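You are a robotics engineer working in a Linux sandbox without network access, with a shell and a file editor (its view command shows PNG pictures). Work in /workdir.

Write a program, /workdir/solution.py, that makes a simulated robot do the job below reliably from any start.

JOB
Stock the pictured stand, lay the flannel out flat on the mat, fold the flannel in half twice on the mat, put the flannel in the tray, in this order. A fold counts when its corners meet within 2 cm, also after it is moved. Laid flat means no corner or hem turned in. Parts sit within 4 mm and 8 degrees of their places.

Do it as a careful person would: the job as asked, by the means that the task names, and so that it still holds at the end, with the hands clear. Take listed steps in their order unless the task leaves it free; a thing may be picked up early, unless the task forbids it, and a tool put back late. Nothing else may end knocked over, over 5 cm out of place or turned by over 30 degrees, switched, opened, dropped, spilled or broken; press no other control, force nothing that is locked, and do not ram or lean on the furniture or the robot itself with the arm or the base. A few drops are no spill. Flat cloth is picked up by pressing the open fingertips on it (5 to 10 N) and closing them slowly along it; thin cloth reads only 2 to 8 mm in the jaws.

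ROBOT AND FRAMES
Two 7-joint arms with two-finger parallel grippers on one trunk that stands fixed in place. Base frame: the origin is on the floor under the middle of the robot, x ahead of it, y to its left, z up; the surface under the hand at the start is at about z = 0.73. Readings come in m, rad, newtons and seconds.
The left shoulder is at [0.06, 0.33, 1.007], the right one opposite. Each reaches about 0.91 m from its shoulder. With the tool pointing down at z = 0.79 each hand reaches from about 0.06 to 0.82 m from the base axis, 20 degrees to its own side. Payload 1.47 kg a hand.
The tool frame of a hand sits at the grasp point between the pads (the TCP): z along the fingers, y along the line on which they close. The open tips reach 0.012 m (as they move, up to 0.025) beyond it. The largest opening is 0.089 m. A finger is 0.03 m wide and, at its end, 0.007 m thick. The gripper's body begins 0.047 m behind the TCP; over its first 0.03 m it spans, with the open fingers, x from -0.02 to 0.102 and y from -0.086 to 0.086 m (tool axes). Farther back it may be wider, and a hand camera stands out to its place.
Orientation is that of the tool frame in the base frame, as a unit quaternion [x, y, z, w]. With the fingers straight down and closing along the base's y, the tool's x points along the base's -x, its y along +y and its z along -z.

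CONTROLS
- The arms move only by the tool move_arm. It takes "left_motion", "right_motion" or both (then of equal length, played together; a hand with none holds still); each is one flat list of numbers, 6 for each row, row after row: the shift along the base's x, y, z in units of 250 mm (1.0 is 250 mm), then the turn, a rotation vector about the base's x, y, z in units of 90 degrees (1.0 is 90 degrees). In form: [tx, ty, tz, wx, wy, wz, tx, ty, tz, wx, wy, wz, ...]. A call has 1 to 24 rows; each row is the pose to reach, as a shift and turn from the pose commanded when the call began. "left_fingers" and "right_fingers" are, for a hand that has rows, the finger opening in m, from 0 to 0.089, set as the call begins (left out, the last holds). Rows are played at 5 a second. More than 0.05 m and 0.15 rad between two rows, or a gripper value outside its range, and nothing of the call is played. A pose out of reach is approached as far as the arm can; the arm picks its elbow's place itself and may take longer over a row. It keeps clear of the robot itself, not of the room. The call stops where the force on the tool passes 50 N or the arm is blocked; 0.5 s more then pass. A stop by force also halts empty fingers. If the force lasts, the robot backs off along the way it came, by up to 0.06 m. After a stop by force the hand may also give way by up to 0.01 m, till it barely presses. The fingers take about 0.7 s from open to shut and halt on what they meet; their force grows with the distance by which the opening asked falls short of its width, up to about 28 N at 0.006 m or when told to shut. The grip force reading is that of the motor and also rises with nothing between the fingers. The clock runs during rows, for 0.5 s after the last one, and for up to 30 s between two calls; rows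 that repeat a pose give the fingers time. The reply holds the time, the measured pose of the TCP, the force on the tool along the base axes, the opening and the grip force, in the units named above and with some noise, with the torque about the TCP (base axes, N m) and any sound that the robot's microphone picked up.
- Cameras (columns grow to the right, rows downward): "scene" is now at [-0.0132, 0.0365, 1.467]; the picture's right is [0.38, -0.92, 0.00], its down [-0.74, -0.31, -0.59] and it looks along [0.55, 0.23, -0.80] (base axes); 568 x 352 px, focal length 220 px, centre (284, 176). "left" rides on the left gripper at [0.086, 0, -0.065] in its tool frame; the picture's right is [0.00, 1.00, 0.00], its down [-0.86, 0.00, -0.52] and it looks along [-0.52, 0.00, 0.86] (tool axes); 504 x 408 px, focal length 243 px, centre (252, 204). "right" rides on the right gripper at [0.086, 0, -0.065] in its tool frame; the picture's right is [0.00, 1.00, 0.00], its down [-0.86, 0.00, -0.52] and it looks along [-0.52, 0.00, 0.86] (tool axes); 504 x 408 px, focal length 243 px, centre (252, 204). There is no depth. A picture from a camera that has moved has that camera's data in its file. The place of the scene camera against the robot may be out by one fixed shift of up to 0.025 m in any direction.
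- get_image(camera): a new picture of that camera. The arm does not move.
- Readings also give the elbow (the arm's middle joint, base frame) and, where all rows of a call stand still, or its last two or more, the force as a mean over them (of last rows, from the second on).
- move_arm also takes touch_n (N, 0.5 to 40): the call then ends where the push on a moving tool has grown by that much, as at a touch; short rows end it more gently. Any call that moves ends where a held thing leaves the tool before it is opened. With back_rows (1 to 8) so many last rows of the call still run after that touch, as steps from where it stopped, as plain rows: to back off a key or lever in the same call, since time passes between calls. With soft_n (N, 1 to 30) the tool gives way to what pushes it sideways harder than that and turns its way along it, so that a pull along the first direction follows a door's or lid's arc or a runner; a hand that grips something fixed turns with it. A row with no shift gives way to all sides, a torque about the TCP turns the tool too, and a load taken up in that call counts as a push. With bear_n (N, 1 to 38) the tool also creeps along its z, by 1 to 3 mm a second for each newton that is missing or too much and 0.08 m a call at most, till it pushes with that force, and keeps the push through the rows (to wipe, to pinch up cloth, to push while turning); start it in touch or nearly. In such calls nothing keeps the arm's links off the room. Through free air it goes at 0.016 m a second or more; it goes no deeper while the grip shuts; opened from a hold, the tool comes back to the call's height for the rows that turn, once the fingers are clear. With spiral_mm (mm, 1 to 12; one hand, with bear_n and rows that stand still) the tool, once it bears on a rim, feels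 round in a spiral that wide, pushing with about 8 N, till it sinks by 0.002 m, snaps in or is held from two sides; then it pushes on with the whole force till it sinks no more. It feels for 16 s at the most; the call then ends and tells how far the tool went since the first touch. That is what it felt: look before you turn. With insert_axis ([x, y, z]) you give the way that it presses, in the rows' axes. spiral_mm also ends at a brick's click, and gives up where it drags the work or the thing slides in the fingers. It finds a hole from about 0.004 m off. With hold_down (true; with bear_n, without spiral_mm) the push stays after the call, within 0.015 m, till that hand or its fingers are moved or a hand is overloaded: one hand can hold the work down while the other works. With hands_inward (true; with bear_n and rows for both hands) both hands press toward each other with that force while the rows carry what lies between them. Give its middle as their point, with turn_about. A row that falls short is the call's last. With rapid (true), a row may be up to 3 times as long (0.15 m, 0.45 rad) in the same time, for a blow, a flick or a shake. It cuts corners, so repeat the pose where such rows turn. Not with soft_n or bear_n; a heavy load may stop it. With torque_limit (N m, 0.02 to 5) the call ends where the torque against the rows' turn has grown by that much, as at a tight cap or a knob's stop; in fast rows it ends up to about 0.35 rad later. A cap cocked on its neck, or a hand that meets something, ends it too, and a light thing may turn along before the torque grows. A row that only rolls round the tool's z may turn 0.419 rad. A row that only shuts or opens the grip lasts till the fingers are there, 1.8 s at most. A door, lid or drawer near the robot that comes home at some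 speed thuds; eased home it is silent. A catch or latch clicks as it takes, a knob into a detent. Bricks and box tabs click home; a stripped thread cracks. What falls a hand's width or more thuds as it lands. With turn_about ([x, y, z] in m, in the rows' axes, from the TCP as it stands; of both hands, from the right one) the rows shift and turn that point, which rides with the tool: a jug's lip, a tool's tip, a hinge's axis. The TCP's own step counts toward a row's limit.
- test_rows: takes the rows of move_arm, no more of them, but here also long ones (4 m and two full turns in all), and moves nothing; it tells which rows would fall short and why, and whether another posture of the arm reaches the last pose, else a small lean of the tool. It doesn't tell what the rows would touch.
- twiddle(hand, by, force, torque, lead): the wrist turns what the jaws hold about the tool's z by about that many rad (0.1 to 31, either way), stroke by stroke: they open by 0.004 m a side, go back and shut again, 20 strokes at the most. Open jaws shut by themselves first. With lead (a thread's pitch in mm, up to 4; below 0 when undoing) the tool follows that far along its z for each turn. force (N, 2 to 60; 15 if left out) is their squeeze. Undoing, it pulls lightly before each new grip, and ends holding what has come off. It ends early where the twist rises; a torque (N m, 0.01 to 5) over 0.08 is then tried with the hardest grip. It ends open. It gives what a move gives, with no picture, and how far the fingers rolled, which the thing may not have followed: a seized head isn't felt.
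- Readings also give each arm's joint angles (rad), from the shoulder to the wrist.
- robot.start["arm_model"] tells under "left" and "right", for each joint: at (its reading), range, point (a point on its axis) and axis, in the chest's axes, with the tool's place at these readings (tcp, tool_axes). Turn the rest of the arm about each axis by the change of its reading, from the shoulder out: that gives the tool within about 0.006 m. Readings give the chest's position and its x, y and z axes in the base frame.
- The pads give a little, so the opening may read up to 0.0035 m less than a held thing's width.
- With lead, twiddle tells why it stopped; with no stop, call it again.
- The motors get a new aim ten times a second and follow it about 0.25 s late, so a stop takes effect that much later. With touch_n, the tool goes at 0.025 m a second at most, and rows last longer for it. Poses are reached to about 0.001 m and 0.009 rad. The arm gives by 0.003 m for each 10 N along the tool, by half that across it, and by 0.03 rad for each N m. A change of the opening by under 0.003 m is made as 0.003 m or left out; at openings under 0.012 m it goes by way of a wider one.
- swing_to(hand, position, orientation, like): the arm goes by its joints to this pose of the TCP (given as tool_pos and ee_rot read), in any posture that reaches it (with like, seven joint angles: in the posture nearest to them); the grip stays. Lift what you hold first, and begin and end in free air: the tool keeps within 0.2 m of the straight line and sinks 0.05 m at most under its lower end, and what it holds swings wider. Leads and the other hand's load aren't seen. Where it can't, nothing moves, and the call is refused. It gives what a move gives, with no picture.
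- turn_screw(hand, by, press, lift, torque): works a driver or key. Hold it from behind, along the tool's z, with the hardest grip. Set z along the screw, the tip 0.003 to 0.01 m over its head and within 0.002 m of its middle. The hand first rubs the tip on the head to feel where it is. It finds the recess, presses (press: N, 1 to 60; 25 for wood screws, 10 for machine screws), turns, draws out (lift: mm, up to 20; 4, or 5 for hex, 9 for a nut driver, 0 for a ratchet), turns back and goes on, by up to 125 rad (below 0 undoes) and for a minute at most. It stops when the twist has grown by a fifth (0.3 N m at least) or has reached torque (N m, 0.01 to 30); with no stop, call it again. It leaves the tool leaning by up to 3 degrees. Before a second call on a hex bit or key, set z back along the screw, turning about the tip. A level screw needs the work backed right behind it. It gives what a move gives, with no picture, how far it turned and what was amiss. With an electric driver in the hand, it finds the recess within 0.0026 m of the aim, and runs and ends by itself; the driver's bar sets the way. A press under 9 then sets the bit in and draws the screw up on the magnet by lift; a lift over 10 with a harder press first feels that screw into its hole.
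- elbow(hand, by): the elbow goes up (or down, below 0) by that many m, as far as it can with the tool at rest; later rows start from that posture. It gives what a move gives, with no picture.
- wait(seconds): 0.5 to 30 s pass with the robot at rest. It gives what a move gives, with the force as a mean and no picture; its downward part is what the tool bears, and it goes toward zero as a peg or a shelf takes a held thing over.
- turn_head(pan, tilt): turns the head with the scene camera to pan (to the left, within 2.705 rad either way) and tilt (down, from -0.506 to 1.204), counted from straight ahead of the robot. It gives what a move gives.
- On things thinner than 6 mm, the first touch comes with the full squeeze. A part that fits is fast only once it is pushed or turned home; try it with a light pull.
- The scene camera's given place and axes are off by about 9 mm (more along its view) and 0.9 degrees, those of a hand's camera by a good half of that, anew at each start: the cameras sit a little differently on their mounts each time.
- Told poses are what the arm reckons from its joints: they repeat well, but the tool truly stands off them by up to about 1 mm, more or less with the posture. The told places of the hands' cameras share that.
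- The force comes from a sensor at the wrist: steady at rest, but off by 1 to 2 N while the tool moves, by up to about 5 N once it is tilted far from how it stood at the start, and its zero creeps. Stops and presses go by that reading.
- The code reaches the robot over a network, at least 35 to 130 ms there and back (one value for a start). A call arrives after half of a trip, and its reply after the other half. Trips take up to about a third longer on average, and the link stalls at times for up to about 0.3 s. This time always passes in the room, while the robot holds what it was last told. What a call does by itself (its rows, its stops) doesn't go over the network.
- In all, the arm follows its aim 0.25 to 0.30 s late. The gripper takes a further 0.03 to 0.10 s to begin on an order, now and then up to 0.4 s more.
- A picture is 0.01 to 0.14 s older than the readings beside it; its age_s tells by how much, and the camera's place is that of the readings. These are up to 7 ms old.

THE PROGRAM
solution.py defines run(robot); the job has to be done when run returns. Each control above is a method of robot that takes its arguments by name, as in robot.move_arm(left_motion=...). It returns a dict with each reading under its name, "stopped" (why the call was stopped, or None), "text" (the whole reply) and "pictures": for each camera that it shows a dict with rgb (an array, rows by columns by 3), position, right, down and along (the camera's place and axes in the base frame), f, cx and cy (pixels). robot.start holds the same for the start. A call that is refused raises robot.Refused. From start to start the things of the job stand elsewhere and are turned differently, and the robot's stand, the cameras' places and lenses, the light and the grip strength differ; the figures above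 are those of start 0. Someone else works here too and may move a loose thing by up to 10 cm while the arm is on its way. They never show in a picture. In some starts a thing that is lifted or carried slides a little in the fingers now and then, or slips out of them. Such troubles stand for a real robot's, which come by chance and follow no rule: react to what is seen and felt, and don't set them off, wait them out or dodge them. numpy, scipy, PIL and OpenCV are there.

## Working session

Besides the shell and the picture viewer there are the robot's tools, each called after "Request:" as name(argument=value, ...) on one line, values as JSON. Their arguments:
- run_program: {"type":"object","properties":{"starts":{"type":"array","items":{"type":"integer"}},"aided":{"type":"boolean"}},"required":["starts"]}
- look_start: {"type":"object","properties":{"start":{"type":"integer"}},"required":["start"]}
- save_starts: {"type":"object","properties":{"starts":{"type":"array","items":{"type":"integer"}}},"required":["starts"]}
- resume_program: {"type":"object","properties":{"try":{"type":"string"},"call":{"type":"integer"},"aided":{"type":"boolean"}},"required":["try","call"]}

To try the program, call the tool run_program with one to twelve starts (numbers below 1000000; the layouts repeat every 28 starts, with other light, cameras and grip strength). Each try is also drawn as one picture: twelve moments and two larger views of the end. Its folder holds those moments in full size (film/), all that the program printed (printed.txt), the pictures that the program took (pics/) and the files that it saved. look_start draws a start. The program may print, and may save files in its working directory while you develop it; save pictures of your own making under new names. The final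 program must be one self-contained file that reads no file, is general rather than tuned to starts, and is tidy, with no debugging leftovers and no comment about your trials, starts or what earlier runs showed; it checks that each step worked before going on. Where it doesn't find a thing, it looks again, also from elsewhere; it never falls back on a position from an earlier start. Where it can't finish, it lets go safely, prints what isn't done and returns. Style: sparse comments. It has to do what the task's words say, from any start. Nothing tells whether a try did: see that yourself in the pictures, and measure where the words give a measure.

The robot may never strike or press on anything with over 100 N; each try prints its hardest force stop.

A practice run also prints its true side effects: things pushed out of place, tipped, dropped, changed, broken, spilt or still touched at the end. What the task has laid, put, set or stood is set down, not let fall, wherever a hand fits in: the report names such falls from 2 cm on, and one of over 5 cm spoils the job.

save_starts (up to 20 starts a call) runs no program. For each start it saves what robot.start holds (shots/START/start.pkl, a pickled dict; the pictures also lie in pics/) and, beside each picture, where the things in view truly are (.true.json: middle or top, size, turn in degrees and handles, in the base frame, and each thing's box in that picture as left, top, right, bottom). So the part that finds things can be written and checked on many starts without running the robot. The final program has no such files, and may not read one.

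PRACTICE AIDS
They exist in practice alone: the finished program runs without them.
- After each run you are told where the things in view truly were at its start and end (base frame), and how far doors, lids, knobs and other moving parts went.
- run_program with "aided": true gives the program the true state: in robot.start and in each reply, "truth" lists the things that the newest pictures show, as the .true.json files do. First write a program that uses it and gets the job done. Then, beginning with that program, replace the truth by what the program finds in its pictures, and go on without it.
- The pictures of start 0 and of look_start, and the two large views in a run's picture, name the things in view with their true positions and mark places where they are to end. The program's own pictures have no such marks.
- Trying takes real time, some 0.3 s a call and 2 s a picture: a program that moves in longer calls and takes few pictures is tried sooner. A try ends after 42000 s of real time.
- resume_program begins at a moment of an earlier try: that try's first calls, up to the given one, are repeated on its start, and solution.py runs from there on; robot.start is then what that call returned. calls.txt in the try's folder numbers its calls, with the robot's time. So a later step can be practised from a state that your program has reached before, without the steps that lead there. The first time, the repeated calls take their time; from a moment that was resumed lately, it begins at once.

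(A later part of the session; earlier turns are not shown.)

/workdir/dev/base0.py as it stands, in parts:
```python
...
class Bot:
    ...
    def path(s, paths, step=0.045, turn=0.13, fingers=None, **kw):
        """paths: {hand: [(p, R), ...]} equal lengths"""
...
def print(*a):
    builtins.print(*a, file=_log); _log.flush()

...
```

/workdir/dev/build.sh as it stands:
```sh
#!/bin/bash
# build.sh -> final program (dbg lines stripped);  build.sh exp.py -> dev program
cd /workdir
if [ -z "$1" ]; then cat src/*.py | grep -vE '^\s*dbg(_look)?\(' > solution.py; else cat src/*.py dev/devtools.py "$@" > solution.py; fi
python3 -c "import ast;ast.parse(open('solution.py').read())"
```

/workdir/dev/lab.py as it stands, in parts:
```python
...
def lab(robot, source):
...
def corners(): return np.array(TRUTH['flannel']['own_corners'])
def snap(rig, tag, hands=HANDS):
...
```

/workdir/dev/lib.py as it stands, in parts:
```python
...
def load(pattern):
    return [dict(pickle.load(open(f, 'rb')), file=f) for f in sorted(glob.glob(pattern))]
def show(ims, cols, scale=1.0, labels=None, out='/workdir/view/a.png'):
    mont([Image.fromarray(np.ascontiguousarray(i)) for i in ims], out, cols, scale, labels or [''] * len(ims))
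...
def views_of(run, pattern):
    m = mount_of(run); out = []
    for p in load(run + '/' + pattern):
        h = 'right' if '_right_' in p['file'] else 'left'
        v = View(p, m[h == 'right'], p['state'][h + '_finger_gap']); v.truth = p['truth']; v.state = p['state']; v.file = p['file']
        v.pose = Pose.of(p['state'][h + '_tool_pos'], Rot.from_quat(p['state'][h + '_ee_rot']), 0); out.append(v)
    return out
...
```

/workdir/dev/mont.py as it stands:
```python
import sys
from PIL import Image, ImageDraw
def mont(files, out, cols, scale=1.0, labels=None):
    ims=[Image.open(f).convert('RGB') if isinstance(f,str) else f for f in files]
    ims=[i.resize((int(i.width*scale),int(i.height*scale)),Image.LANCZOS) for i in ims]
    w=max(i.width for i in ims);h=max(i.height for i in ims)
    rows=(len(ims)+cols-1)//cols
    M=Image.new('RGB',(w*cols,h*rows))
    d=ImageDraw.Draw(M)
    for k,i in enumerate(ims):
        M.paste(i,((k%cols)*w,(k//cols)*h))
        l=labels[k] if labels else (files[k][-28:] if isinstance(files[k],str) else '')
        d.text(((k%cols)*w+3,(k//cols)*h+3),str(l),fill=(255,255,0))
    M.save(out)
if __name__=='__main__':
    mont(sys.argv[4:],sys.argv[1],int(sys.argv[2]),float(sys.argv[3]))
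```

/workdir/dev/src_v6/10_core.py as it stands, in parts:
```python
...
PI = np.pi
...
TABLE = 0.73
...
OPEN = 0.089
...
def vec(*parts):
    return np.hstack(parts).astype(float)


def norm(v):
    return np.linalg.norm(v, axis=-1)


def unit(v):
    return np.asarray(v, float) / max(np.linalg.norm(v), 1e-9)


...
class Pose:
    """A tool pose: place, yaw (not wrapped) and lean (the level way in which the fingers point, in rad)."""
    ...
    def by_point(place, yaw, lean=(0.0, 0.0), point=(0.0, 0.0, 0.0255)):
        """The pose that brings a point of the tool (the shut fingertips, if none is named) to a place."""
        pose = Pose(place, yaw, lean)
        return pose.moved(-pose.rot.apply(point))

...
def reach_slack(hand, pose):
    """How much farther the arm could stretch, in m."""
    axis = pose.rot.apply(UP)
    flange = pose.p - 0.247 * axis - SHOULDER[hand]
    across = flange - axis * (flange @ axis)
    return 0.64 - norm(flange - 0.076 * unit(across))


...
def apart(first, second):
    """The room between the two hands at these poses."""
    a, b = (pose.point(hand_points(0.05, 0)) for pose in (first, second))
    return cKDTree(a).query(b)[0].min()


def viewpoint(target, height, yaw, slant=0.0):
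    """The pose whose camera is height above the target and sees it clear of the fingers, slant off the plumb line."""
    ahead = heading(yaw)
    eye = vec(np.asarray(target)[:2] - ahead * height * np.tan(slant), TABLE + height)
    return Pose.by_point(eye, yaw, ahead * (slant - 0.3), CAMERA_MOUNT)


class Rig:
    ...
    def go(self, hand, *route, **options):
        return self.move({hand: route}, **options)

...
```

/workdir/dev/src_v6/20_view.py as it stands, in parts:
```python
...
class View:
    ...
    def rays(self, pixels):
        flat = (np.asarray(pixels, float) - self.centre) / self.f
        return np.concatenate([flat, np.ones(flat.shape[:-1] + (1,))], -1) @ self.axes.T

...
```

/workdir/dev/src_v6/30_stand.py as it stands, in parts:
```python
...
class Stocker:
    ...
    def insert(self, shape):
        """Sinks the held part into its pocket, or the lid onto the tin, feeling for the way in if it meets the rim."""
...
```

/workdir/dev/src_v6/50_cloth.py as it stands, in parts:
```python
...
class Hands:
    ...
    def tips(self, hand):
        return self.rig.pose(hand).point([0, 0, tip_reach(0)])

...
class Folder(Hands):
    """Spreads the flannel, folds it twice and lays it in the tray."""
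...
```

View /workdir/view/a.png

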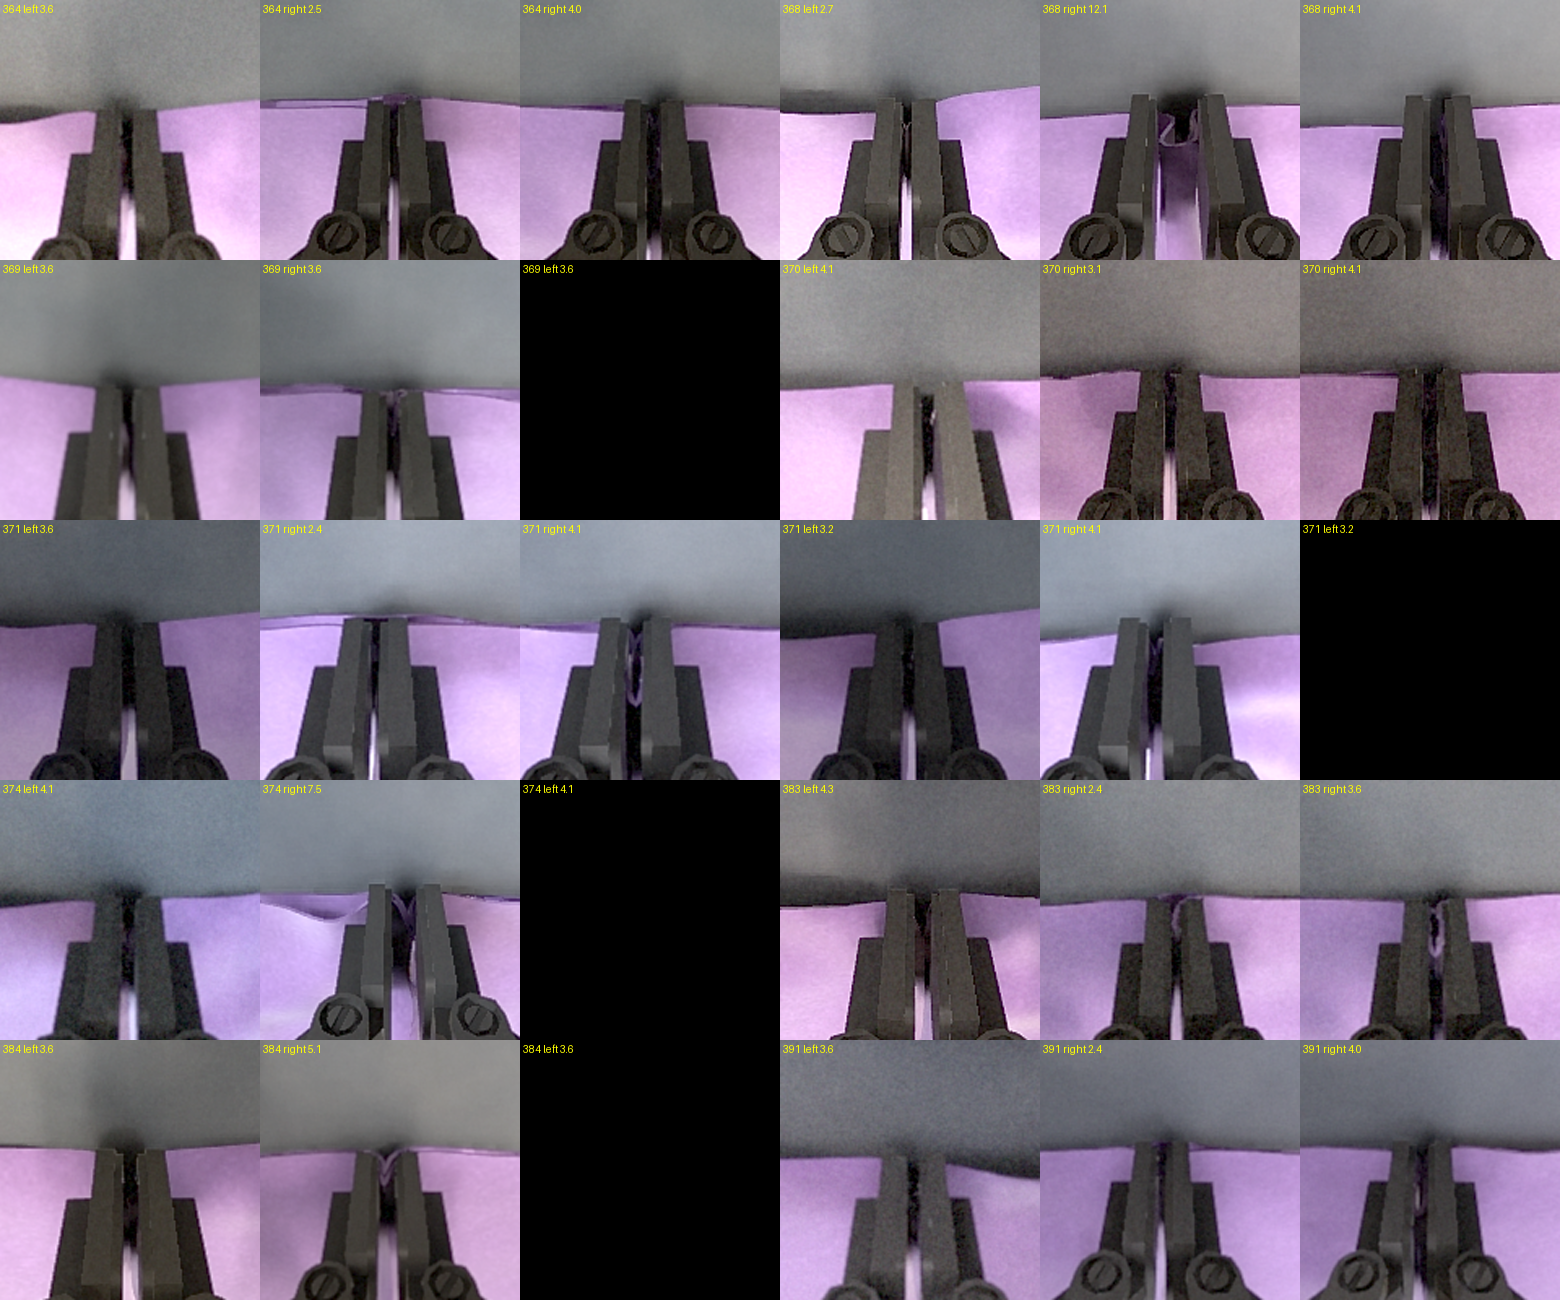

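```bash
cd /workdir; cat dev/lab.py; cat dev/exp_l9.py; grep -n "second_fold\|view_of<look" runs/050_start364/trace.txt | sed -n 1,22p | cut -c1-200; head -3 runs/050_start364/calls.txt; grep -n wall runs/050_start364/log.txt
```

```text
import re, glob
RUN = int(os.path.basename(os.getcwd())[:3])
def lab(robot, source):
    rig = Rig(Spy(robot)); bench = Bench(rig)
    t = open('/workdir/runs/%s/log.txt' % source).read()
    for h, x in zip(HANDS, re.findall(r"array\((\[[^]]*\])\)", t[t.index('wall'):].split('\n')[0])): rig.mount[h] = np.array(eval(x))
    T = {}
    for f in sorted(glob.glob('/workdir/runs/%s/p*.pkl' % source)): T.update(pickle.load(open(f, 'rb'))['truth'])
    def th(shape, t, dy=0): return Thing(shape, np.array(t.get('centre', t.get('top')), float), turned(np.radians(t['yaw'] + dy)))
    bench.note(th(MAT, T['mat'], 90)); bench.note(th(TRAY, T['tray'])); bench.note(th(LEAFLET, T['leaflet'], 90))
    bench.note(th(BOARD, T['polishing board'], 90)); bench.note(th(STAND, T['polishing stand']))
    bench.wall = bench[MAT].p[1] + 0.6
    print('wall', 0.6, rig.mount)
    return rig, bench
def corners(): return np.array(TRUTH['flannel']['own_corners'])
def snap(rig, tag, hands=HANDS):
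    def call():
        for h in hands: rig.look(h)
    call.__code__ = call.__code__.replace(co_name='dbg' + tag)
    call()
    out = []
    for h in hands:
        q = rig.pose(h); tips = q.point([0, 0, tip_reach(rig.gap(h))])
        out.append('%s %s F%.1f Mx%.2f g%.1f' % (h[0], np.round((tips - TABLE * UP) * 1000, 1), rig.force(h)[2], q.rot.inv().apply(rig.now[h + '_moment'])[0], rig.gap(h) * 1000))
    print('%-7s' % tag, 't%.0f' % rig.now['t'], ' | '.join(out), cloth_truth()[10:])
def shift(rig, v, hands=HANDS, **o):
    return rig.move({h: [rig.aim[h].moved(np.asarray(v, float))] for h in hands}, **o)

def run(robot):
    rig, bench = lab(robot, '019_start7'); f = Folder(bench); f.place = vec(.436, .23)
    zl, pitch, g0, g1, force = {41: (.035, 0, .04, .028, 6), 42: (.05, 0, .032, .026, 6), 43: (.042, 0, .036, .026, 6), 44: (.028, 0, .044, .028, 6), 37: (.035, 0, .044, .02, 6), 38: (.05, 0, .036, .016, 6), 39: (.05, 0, .052, .026, 6), 40: (.05, -.3, .044, .028, 4)}[RUN]
    X = .4355; yaws = {'left': -PI / 2, 'right': -1.5 * PI}; ys = {'left': .303, 'right': .163}
    pose = lambda h, z, dy=0, lean=0: Pose.by_point((X, ys[h] + dy, TABLE + z), yaws[h], (0, lean))
    bench.park('left')
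    bench.travel('right', pose('right', .06), fingers=g0)
    bench.travel('left', pose('left', .03), fingers=.052)
    rig.go('left', pose('left', .005 - .0255 + tip_reach(.052)), step=.012, rest=1)
    rig.stay('left', 7, bear_n=8)
    for opening in np.linspace(.052, .026, 4)[1:]: rig.stay('left', 1, fingers=opening, bear_n=8)
    shift(rig, [0, 0, .0075], ['left'], rest=1); rig.stay('left', 1, fingers=0)
    rig.go('left', pose('left', zl, 0, pitch), step=.008, rest=2); snap(rig, 'b0', ['right'])
    rig.go('right', pose('right', .006 - .0255 + tip_reach(g0)), step=.012, rest=1)
    rig.stay('right', 6, bear_n=force); snap(rig, 'b1', ['right'])
    for opening in np.linspace(g0, g1, round((g0 - g1) / .008) + 1)[1:]: rig.stay('right', 1, fingers=opening, bear_n=force)
    snap(rig, 'b2', ['right'])
    shift(rig, [0, 0, .005 + .00065 * force], ['right'], rest=1); rig.stay('right', 1, fingers=0); snap(rig, 'b3', ['right'])
    rig.move({'left': [pose('left', .19)], 'right': [pose('right', .19, -.005)]}, step=.02, rest=2); snap(rig, 'b4')
    print('hang', np.round(1000 * norm(corners() - f.tips('right'))))
357:357 take_both<take_up<second_fold get_image left 
358:358 take_both<take_up<second_fold get_image right 
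387:387 carry<take_up<second_fold move_arm t=546.8 {} | l [0.6176, 0.2339, 0.9448] F[-0.6, -0.2, 0.0] g0.0036/27.9 J[0.1, 0.3, 0.1, 1.7, -0.0, 1.1, 1.8] | r [0.6145, 0.0904, 0.9462] F[-0.2, -0.2, -0.4
390:390 carry<lay_down<second_fold move_arm t=548.5 {} | l [0.6173, 0.2341, 0.9107] F[-0.24, -0.25, -0.17] g0.0036/28.0 J[0.1, 0.4, 0.1, 1.7, -0.0, 1.1, 1.8] | r [0.6151, 0.0903, 0.9126] F[0.2, -0.12,
391:391 carry<lay_down<second_fold move_arm t=552.2 {} | l [0.3577, 0.2349, 0.7669] F[0.1, 0.1, 1.6] g0.004/27.8 J[0.1, -0.1, 0.2, 2.8, 0.0, 0.4, 1.9] | r [0.3588, 0.0918, 0.7695] F[0.8, -0.3, 5.4] g0
394:394 release<lay_down<second_fold move_arm t=555.0 {'left_fingers': 0.028, 'right_fingers': 0.028} | l [0.358, 0.2348, 0.7656] F[-0.32, -0.04, 0.43] g0.0281/0.0 J[0.1, -0.0, 0.2, 2.8, 0.0, 0.4, 1.9
1 0.8 s move_arm
2 3.8 s move_arm
3 3.8 s get_image
10:wall 0.6001282358215915 {'left': array([ 0.0014, -0.0012, -0.0018, -0.0049, -0.0018,  0.0094]), 'right': array([-0.0006, -0.0006, -0.0093, -0.0135, -0.0062, -0.0031])}
```

```bash
cd /workdir; sed -n 348,372p runs/050_start364/trace.txt | cut -c1-220; sed -n 352,368p runs/050_start364/calls.txt; python3 - <<'E'
import sys; sys.path.insert(0,'/workdir/dev')
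from lib import *
ims=[];lab=[]
for r in ('040_start7','038_start7','042_start7'):
    for p in load('runs/'+r+'/p*.pkl'):
        ims.append(p['rgb'][100:380,112:392]); lab.append(p['file'][5:])
print(len(ims))
if ims: show(ims,5,1,lab)
E
ls runs | head -70 | tr '\n' ' '
```

```text
348 view_of<_more<run get_image left 
349 can_play<travel<park test_rows  ['every row is in reach']
350 travel<park<take_both move_arm t=498.6 {} | l [0.3602, 0.5207, 0.9499] F[-0.55, 0.45, 0.04] g0.0889/0.1 J[-0.3, -0.4, -0.3, 2.5, -0.1, 1.1, 0.9] 
351 can_play<travel<hover test_rows  ['every row is in reach']
352 travel<hover<take_both move_arm t=504.2 {'right_fingers': 0.04} | r [0.4826, 0.1028, 0.8676] F[0.1, -0.4, -0.3] g0.0396/0.2 J[1.2, 0.6, -0.5, 1.6, 0.3, 1.1, 1.9] 
353 travel<hover<take_both move_arm t=505.8 {} | r [0.4955, 0.1266, 0.8155] F[0.16, -0.04, -0.34] g0.0396/0.0 J[1.2, 0.8, -0.5, 1.5, 0.4, 1.0, 2.2] 
354 raise_elbow<hover<take_both elbow t=506.8 {'hand': 'right', 'by': 0.1} | r [0.4954, 0.1266, 0.8157] F[0.1, -0.3, 0.1] g0.0396/0.0 J[1.1, 0.7, -0.4, 1.5, 0.3, 1.0, 2.2] ['right hand out of reach, approached as far as 
355 can_play<travel<hover test_rows  ['every row is in reach']
356 travel<hover<take_both move_arm t=509.8 {'left_fingers': 0.052} | l [0.4961, 0.2685, 0.8154] F[0.07, 0.0, -0.45] g0.0518/0.0 J[0.0, 0.2, 0.1, 2.3, -0.0, 0.6, 1.7] 
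357 take_both<take_up<second_fold get_image left 
358 take_both<take_up<second_fold get_image right 
359 press<take_together<take_both move_arm t=511.7 {} | l [0.4964, 0.2692, 0.7624] F[-0.4, 0.0, 0.3] g0.0518/0.0 J[0.0, 0.3, 0.1, 2.4, -0.1, 0.5, 1.8] 
360 <genexpr><bear<press move_arm t=513.7 {'bear_n': 8} | l [0.4972, 0.2688, 0.7538] F[-1.22, 0.57, 5.39] g0.0526/2.0 J[0.0, 0.3, 0.1, 2.4, -0.1, 0.5, 1.8] 
361 close<take_together<take_both move_arm t=514.7 {'left_fingers': 0.043333333333333335, 'bear_n': 8} | l [0.498, 0.2687, 0.7555] F[-1.3, -0.1, 9.1] g0.0432/2.3 J[0.0, 0.3, 0.1, 2.4, -0.1, 0.5, 1.8] 
362 close<take_together<take_both move_arm t=515.6 {'left_fingers': 0.034666666666666665, 'bear_n': 8} | l [0.4981, 0.2686, 0.7563] F[-1.4, -0.1, 9.9] g0.0338/1.8 J[0.0, 0.3, 0.1, 2.4, -0.1, 0.5, 1.8] 
363 close<take_together<take_both move_arm t=516.6 {'left_fingers': 0.026, 'bear_n': 8} | l [0.4978, 0.2683, 0.7568] F[-2.2, -0.6, 9.4] g0.0241/2.0 J[0.0, 0.3, 0.1, 2.4, -0.1, 0.5, 1.8] 
364 close<take_together<take_both move_arm t=518.1 {} | l [0.4961, 0.2687, 0.7603] F[-0.2, 0.0, 0.1] g0.0263/0.1 J[0.0, 0.3, 0.1, 2.4, -0.1, 0.5, 1.8] 
365 close<take_together<take_both move_arm t=519.3 {'left_fingers': 0.0} | l [0.4961, 0.2687, 0.7603] F[-0.3, -0.09, 0.19] g0.0036/27.4 J[0.0, 0.3, 0.1, 2.4, -0.1, 0.5, 1.8] 
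366 dbgshut<dbg_look<close get_image left 
367 close<take_together<take_both move_arm t=520.7 {} | l [0.496, 0.2687, 0.7804] F[-0.5, 0.0, 0.0] g0.0036/27.6 J[0.0, 0.2, 0.1, 2.4, -0.0, 0.5, 1.7] 
368 take_layers<take_both<take_up move_arm t=521.7 {'right_fingers': 0.04} | r [0.4955, 0.1265, 0.8156] F[-0.01, -0.13, 0.15] g0.0396/0.1 J[1.1, 0.7, -0.4, 1.5, 0.3, 1.0, 2.2] 
369 take_layers<take_both<take_up move_arm t=523.0 {} | l [0.4966, 0.2688, 0.7907] F[-0.32, -0.12, 0.2] g0.0036/27.6 J[0.0, 0.2, 0.1, 2.4, -0.1, 0.6, 1.8] 
370 press<take_together<take_layers move_arm t=524.8 {} | r [0.4954, 0.1263, 0.7621] F[0.0, -0.2, -0.4] g0.0396/0.0 J[1.1, 0.8, -0.3, 1.5, 0.3, 0.9, 2.2] 
371 <genexpr><bear<press move_arm t=526.8 {'bear_n': 6} | r [0.4961, 0.1274, 0.7566] F[-0.49, -0.51, 4.03] g0.0396/0.9 J[1.1, 0.8, -0.3, 1.5, 0.3, 0.9, 2.2] 
372 close<take_together<take_layers move_arm t=527.8 {'right_fingers': 0.034, 'bear_n': 6} | r [0.4972, 0.1277, 0.7572] F[-0.7, -1.5, 6.9] g0.0331/1.8 J[1.1, 0.8, -0.3, 1.5, 0.3, 0.9, 2.2] 
352 504.2 s move_arm
353 505.8 s move_arm
354 506.8 s elbow
355 506.9 s test_rows
356 509.8 s move_arm
357 509.9 s get_image
358 509.9 s get_image
359 511.7 s move_arm
360 513.7 s move_arm
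361 514.7 s move_arm
362 515.6 s move_arm
363 516.6 s move_arm
364 518.1 s move_arm
365 519.3 s move_arm
366 519.3 s get_image
367 520.7 s move_arm
368 521.7 s move_arm
18
003_start3 004_start3 005_start17 005_start2 005_start20 005_start3 006_start114 006_start142 006_start2 006_start30 006_start58 006_start86 007_start104 007_start132 007_start160 007_start17 007_start3 007_start31 007_start45 007_start59 007_start73 008_start1 008_start10 008_start13 008_start15 008_start22 008_start27 008_start4 008_start7 009_start0 009_start1 009_start11 009_start13 009_start4 009_start7 010_start0 010_start118 010_start147 010_start183 010_start222 010_start256 010_start260 010_start263 010_start265 010_start30 010_start60 010_start89 011_start89 012_start89 013_start89 014_start89 015_start89 016_start89 017_start89 018_start89 019_start0 019_start1 019_start10 019_start14 019_start2 019_start20 019_start22 019_start23 019_start3 019_start6 019_start60 019_start7 020_start7 021_start7 022_start7 
```

View /workdir/view/a.png

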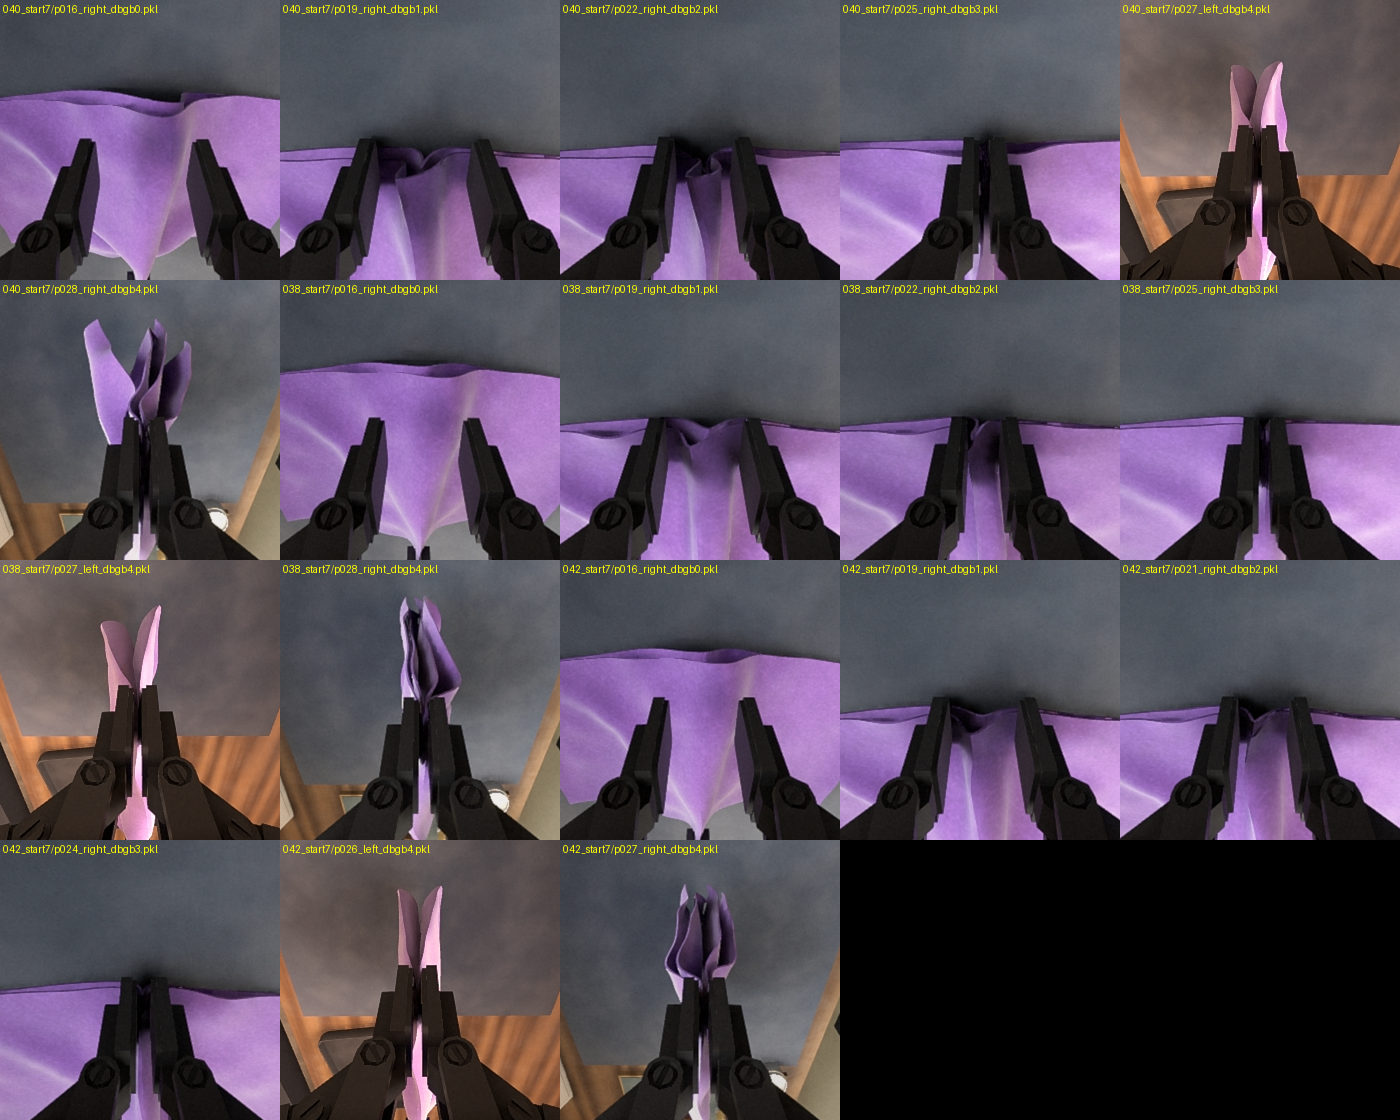

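```bash
cd /workdir; cat > dev/lab_m1.py <<'E'

def lengths():
    c = corners(); near, far = c[np.argsort(c[:, 0])[:2]], c[np.argsort(c[:, 0])[2:]]
    return ''
def run(robot):
    rig, bench = lab(robot, '050_start364'); f = Folder(bench)
    C = f.tips('left')[:2]; D = vec(.4953, .1093); yaw = rig.aim['left'].yaw
    rig.go('right', viewpoint(D + [0, .04], .12, -4.71, 0.95), fingers=OPEN, rest=2)
    for z in (.06, .09, .12, .15, .18, .22):
        rig.go('left', Pose.by_point(vec(C, TABLE + z), yaw), step=.008, rest=3); snap(rig, 'z%d' % (1000 * z))
E
dev/build.sh dev/lab.py dev/lab_m1.py
```

```text
(no output)
```

Request:
resume_program(try="050_start364", call=367, aided=true)

```text
start 364: the program ran to its end; ended at 536 s after 19 calls; force stops 0; side effects: purple cloth is still touched; picture: runs/051_start364/film.png
truly, at the start (base frame, m): polishing stand middle [0.632, 0.645, 0.751], turned -30.0 degrees; wax tin middle [0.445, 0.584, 0.756], turned -62.0 degrees; buffing block middle [0.362, 0.487, 0.756], turned -48.0 degrees; rouge bar middle [0.512, 0.53, 0.767], turned 122.0 degrees; wax tin lid middle [0.323, 0.665, 0.745], turned 9.0 degrees; flannel middle [0.484, 0.218, 0.748], its own corners [[0.351, 0.205, 0.731], [0.416, 0.176, 0.731], [0.568, 0.163, 0.731], [0.491, 0.354, 0.731]], 30% lying open; mat top [0.5, 0.245, 0.73], turned -90.0 degrees; cloth tray top [0.451, -0.131, 0.734], turned -93.0 degrees; tray middle [0.451, -0.131, 0.741], turned -93.0 degrees
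truly, at the end (base frame, m): polishing stand middle [0.561, 0.643, 0.751], turned -30.0 degrees; buffing block middle [0.57, 0.639, 0.767], turned -30.0 degrees; rouge bar middle [0.62, 0.608, 0.775], turned 150.0 degrees; wax tin lid middle [0.513, 0.671, 0.779], turned 9.0 degrees; flannel middle [0.496, 0.232, 0.857], its own corners [[0.486, 0.224, 0.756], [0.473, 0.2, 0.762], [0.47, 0.215, 0.749], [0.473, 0.212, 0.753]], 11% lying open; mat top [0.5, 0.245, 0.73], turned -90.0 degrees; cloth tray top [0.451, -0.131, 0.734], turned -93.0 degrees; tray middle [0.451, -0.131, 0.741], turned -93.0 degrees; leaflet middle [0.873, 0.255, 0.863], turned -72.0 degrees; polishing board middle [0.478, 0.599, 0.735], turned -92.0 degrees
```

```bash
cd /workdir; cat runs/051_start364/log.txt; cat > dev/labpics.py <<'E'
"""labpics.py run pattern cols [crop x0 y0 x1 y1] [scale]"""
import sys; sys.path.insert(0,'/workdir/dev')
from lib import *
ims=[];lab=[]
box=list(map(int,sys.argv[4:8])) or [0,0,504,408]
for r in sys.argv[1].split(','):
  for p in load(glob.glob('runs/'+r+'*')[0]+'/'+sys.argv[2]):
    im=p['rgb'][box[1]:box[3],box[0]:box[2]].astype(np.float32)/255
    ims.append((np.clip(im*1.2,0,1)**0.7*255).astype(np.uint8)); lab.append(p['file'][5:8]+' '+p['file'].split('/')[-1][5:-4])
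show(ims,int(sys.argv[3]),float(sys.argv[8]) if len(sys.argv)>8 else 1,lab)
E
python3 dev/labpics.py 051 'p*.pkl' 4 52 0 452 360
```

```text
wall 0.6 {'left': array([ 0.0014, -0.0012, -0.0018, -0.0049, -0.0018,  0.0094]), 'right': array([-0.0006, -0.0006, -0.0093, -0.0135, -0.0062, -0.0031])}
z60     t525 l [496.3 268.7  59.8] F-0.2 Mx-0.02 g3.6 | r [495.5  96.9 111.2] F0.4 Mx-0.05 g88.9 top 0.805 PAIRS 7 10 own 654,143,2 346,143,1 337,148,1 647,143,1
z90     t527 l [495.7 268.9  89.6] F-0.1 Mx-0.03 g3.6 | r [495.5  96.9 111.2] F0.3 Mx-0.05 g88.9 top 0.835 PAIRS 6 11 own 636,158,2 362,154,1 353,160,1 630,158,1
z120    t529 l [495.9 268.6 120.4] F-0.3 Mx-0.05 g3.6 | r [495.5  96.9 111.2] F0.4 Mx-0.01 g88.9 top 0.866 PAIRS 6 10 own 607,168,2 387,168,1 379,174,1 601,168,1
z150    t531 l [496.2 269.1 149.6] F-0.3 Mx-0.04 g3.6 | r [495.5  96.9 111.2] F0.3 Mx-0.03 g88.9 top 0.895 PAIRS 6 13 own 557,178,1 415,185,1 408,196,1 551,179,1
z180    t533 l [495.4 268.3 179.7] F-0.0 Mx-0.09 g3.6 | r [495.5  96.9 111.2] F0.4 Mx-0.03 g88.9 top 0.925 PAIRS 20 32 own 522,227,1 446,184,1 431,197,1 509,198,1
z220    t536 l [496.4 268.4 220.1] F-0.2 Mx-0.07 g3.6 | r [495.5  96.9 111.2] F0.3 Mx-0.04 g88.9 top 0.965 ALL 28 own 486,223,26 473,199,32 470,214,19 473,212,24
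```

View /workdir/view/a.png

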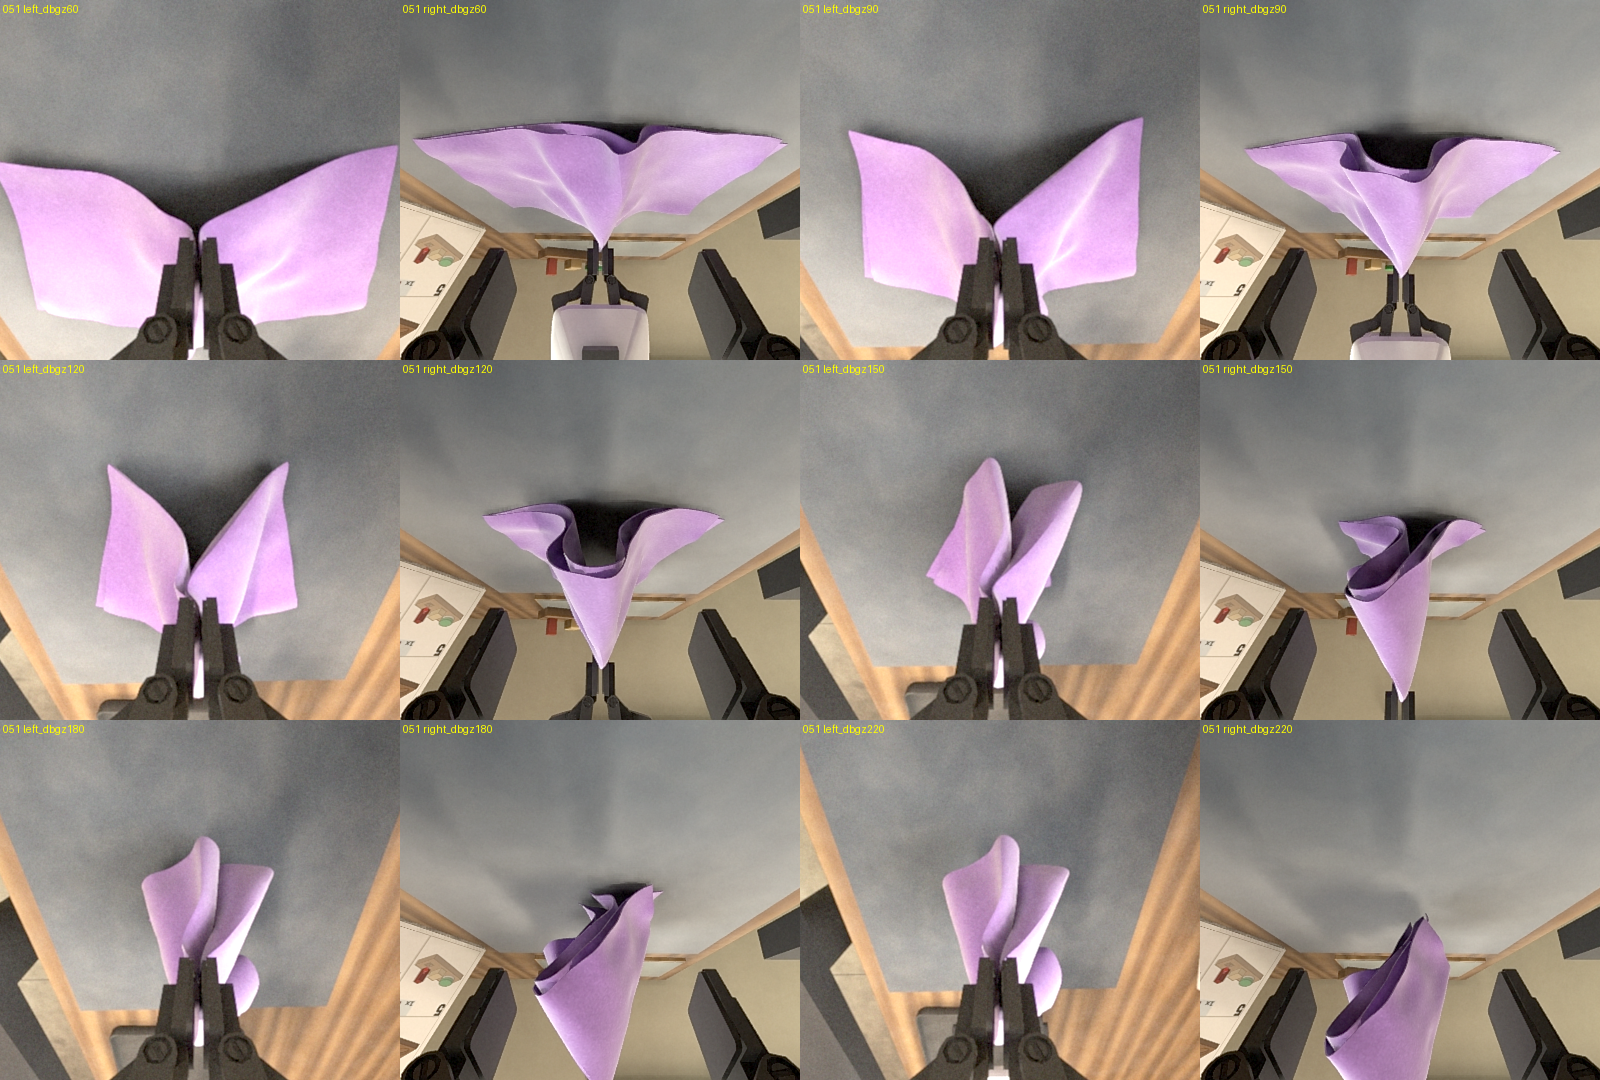

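```bash
cd /workdir; python3 - <<'E'
import sys; sys.path.insert(0,'/workdir/dev')
from lib import *
vs=views_of('runs/051_start364','p*right*.pkl')
for v,zc,pxs in ((vs[1],.09,[(205+52,178),(205+52,168),(165+52,170),(245+52,170)]),(vs[2],.12,[(200+52,218),(200+52,208),(152+52,205),(232+52,205)])):
    C=vec(.496,.279,TABLE+zc+.014)
    for px in pxs:
        r=unit(v.rays(np.array(px))); ts=np.linspace(0,.3,3000); P=v.eye+ts[:,None]*r; d=norm(P-C); k=np.argmax(d<.167)
        print(zc,px,((P[k]-[0,0,TABLE])*1000).round())
for dl in (0,.15,.3):
  for dr in (.45,.6,.75):
    L=Pose.by_point(vec(.496,.269,TABLE+.105),-PI/2,(0,-dl)); out=[]
    for s in (.04,.05,.06,.07,.08):
        R=Pose.by_point(vec(.496,.269-s*np.cos(.45),TABLE+.1-s*np.sin(.45)),-1.5*PI,(0,dr)); out.append('%.0f'%(1000*apart(L,R)))
    print(dl,dr,out,'%.3f'%reach_slack('right',R))
E
```

```text
0.09 (257, 178) [493. 121.  49.]
0.09 (257, 168) [493. 125.  39.]
0.09 (217, 170) [522. 127.  40.]
0.09 (297, 170) [464. 129.  38.]
0.12 (252, 218) [496. 122.  77.]
0.12 (252, 208) [496. 125.  69.]
0.12 (204, 205) [530. 131.  65.]
0.12 (284, 205) [475. 128.  66.]
0 0.45 ['14', '16', '21', '28', '37'] 0.115
0 0.6 ['15', '23', '33', '42', '52'] 0.137
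0 0.75 ['16', '25', '35', '45', '55'] 0.153
0.15 0.45 ['15', '25', '35', '45', '54'] 0.115
0.15 0.6 ['17', '27', '37', '46', '56'] 0.137
0.15 0.75 ['18', '27', '36', '46', '56'] 0.153
0.3 0.45 ['16', '26', '36', '46', '56'] 0.115
0.3 0.6 ['18', '28', '38', '48', '58'] 0.137
0.3 0.75 ['20', '29', '38', '48', '58'] 0.153
```

```bash
cd /workdir; ls; ls dev src; wc -l src/*; cat dev/build.sh; cat dev/lab.py; cat dev/lab_m1.py
```

```text
dev
pics
runs
shots
solution.py
src
start0
view
dev:
base0.py
build.sh
corner_pics.py
corners.py
cu.py
curl.py
devtools.py
eval_parts.py
exp_c1.py
exp_c2.py
exp_c3.py
exp_c4.py
exp_c5.py
exp_cloth.py
exp_l1.py
exp_l2.py
exp_l3.py
exp_l4.py
exp_l5.py
exp_l6.py
exp_l7.py
exp_l8.py
exp_l9.py
exp_s2.py
exp_stock.py
exp_survey.py
f1.py
f2.py
f2b.py
f2pics.py
f3.py
flats.py
hist.py
lab.py
lab_a.py
lab_b.py
lab_c.py
lab_m1.py
labpics.py
layers.py
lg.sh
lib.py
mont.py
ortho.py
packs.py
plan_pic.py
pm.py
rooms.py
shear.py
src_v1
src_v2
src_v3
src_v4
src_v5
src_v5b
src_v6
strip.py
sub.py
t_block.py
t_choose.py
t_cloth.py
t_elbow.py
t_flip.py
t_flip2.py
t_mat.py
t_mock.py
t_plan.py
t_restow.py
t_ret.py
t_stand.py
tops.py
tune.py
z2.sh
zoom.py
zt.py

src:
10_core.py
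20_view.py
25_shape.py
28_bench.py
30_stand.py
40_outline.py
45_room.py
50_cloth.py
90_main.py
   286 src/10_core.py
   127 src/20_view.py
   342 src/25_shape.py
   131 src/28_bench.py
   436 src/30_stand.py
   162 src/40_outline.py
   121 src/45_room.py
   588 src/50_cloth.py
    22 src/90_main.py
  2215 total
#!/bin/bash
# build.sh -> final program (dbg lines stripped);  build.sh exp.py -> dev program
cd /workdir
if [ -z "$1" ]; then cat src/*.py | grep -vE '^\s*dbg(_look)?\(' > solution.py; else cat src/*.py dev/devtools.py "$@" > solution.py; fi
python3 -c "import ast;ast.parse(open('solution.py').read())"

import re, glob
RUN = int(os.path.basename(os.getcwd())[:3])
def lab(robot, source):
    rig = Rig(Spy(robot)); bench = Bench(rig)
    t = open('/workdir/runs/%s/log.txt' % source).read()
    for h, x in zip(HANDS, re.findall(r"array\((\[[^]]*\])\)", t[t.index('wall'):].split('\n')[0])): rig.mount[h] = np.array(eval(x))
    T = {}
    for f in sorted(glob.glob('/workdir/runs/%s/p*.pkl' % source)): T.update(pickle.load(open(f, 'rb'))['truth'])
    def th(shape, t, dy=0): return Thing(shape, np.array(t.get('centre', t.get('top')), float), turned(np.radians(t['yaw'] + dy)))
    bench.note(th(MAT, T['mat'], 90)); bench.note(th(TRAY, T['tray'])); bench.note(th(LEAFLET, T['leaflet'], 90))
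    bench.note(th(BOARD, T['polishing board'], 90)); bench.note(th(STAND, T['polishing stand']))
    bench.wall = bench[MAT].p[1] + 0.6
    print('wall', 0.6, rig.mount)
    return rig, bench
def corners(): return np.array(TRUTH['flannel']['own_corners'])
def snap(rig, tag, hands=HANDS):
    def call():
        for h in hands: rig.look(h)
    call.__code__ = call.__code__.replace(co_name='dbg' + tag)
    call()
    out = []
    for h in hands:
        q = rig.pose(h); tips = q.point([0, 0, tip_reach(rig.gap(h))])
        out.append('%s %s F%.1f Mx%.2f g%.1f' % (h[0], np.round((tips - TABLE * UP) * 1000, 1), rig.force(h)[2], q.rot.inv().apply(rig.now[h + '_moment'])[0], rig.gap(h) * 1000))
    print('%-7s' % tag, 't%.0f' % rig.now['t'], ' | '.join(out), cloth_truth()[10:])
def shift(rig, v, hands=HANDS, **o):
    return rig.move({h: [rig.aim[h].moved(np.asarray(v, float))] for h in hands}, **o)

def lengths():
    c = corners(); near, far = c[np.argsort(c[:, 0])[:2]], c[np.argsort(c[:, 0])[2:]]
    return ''
def run(robot):
    rig, bench = lab(robot, '050_start364'); f = Folder(bench)
    C = f.tips('left')[:2]; D = vec(.4953, .1093); yaw = rig.aim['left'].yaw
    rig.go('right', viewpoint(D + [0, .04], .12, -4.71, 0.95), fingers=OPEN, rest=2)
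    for z in (.06, .09, .12, .15, .18, .22):
        rig.go('left', Pose.by_point(vec(C, TABLE + z), yaw), step=.008, rest=3); snap(rig, 'z%d' % (1000 * z))
```

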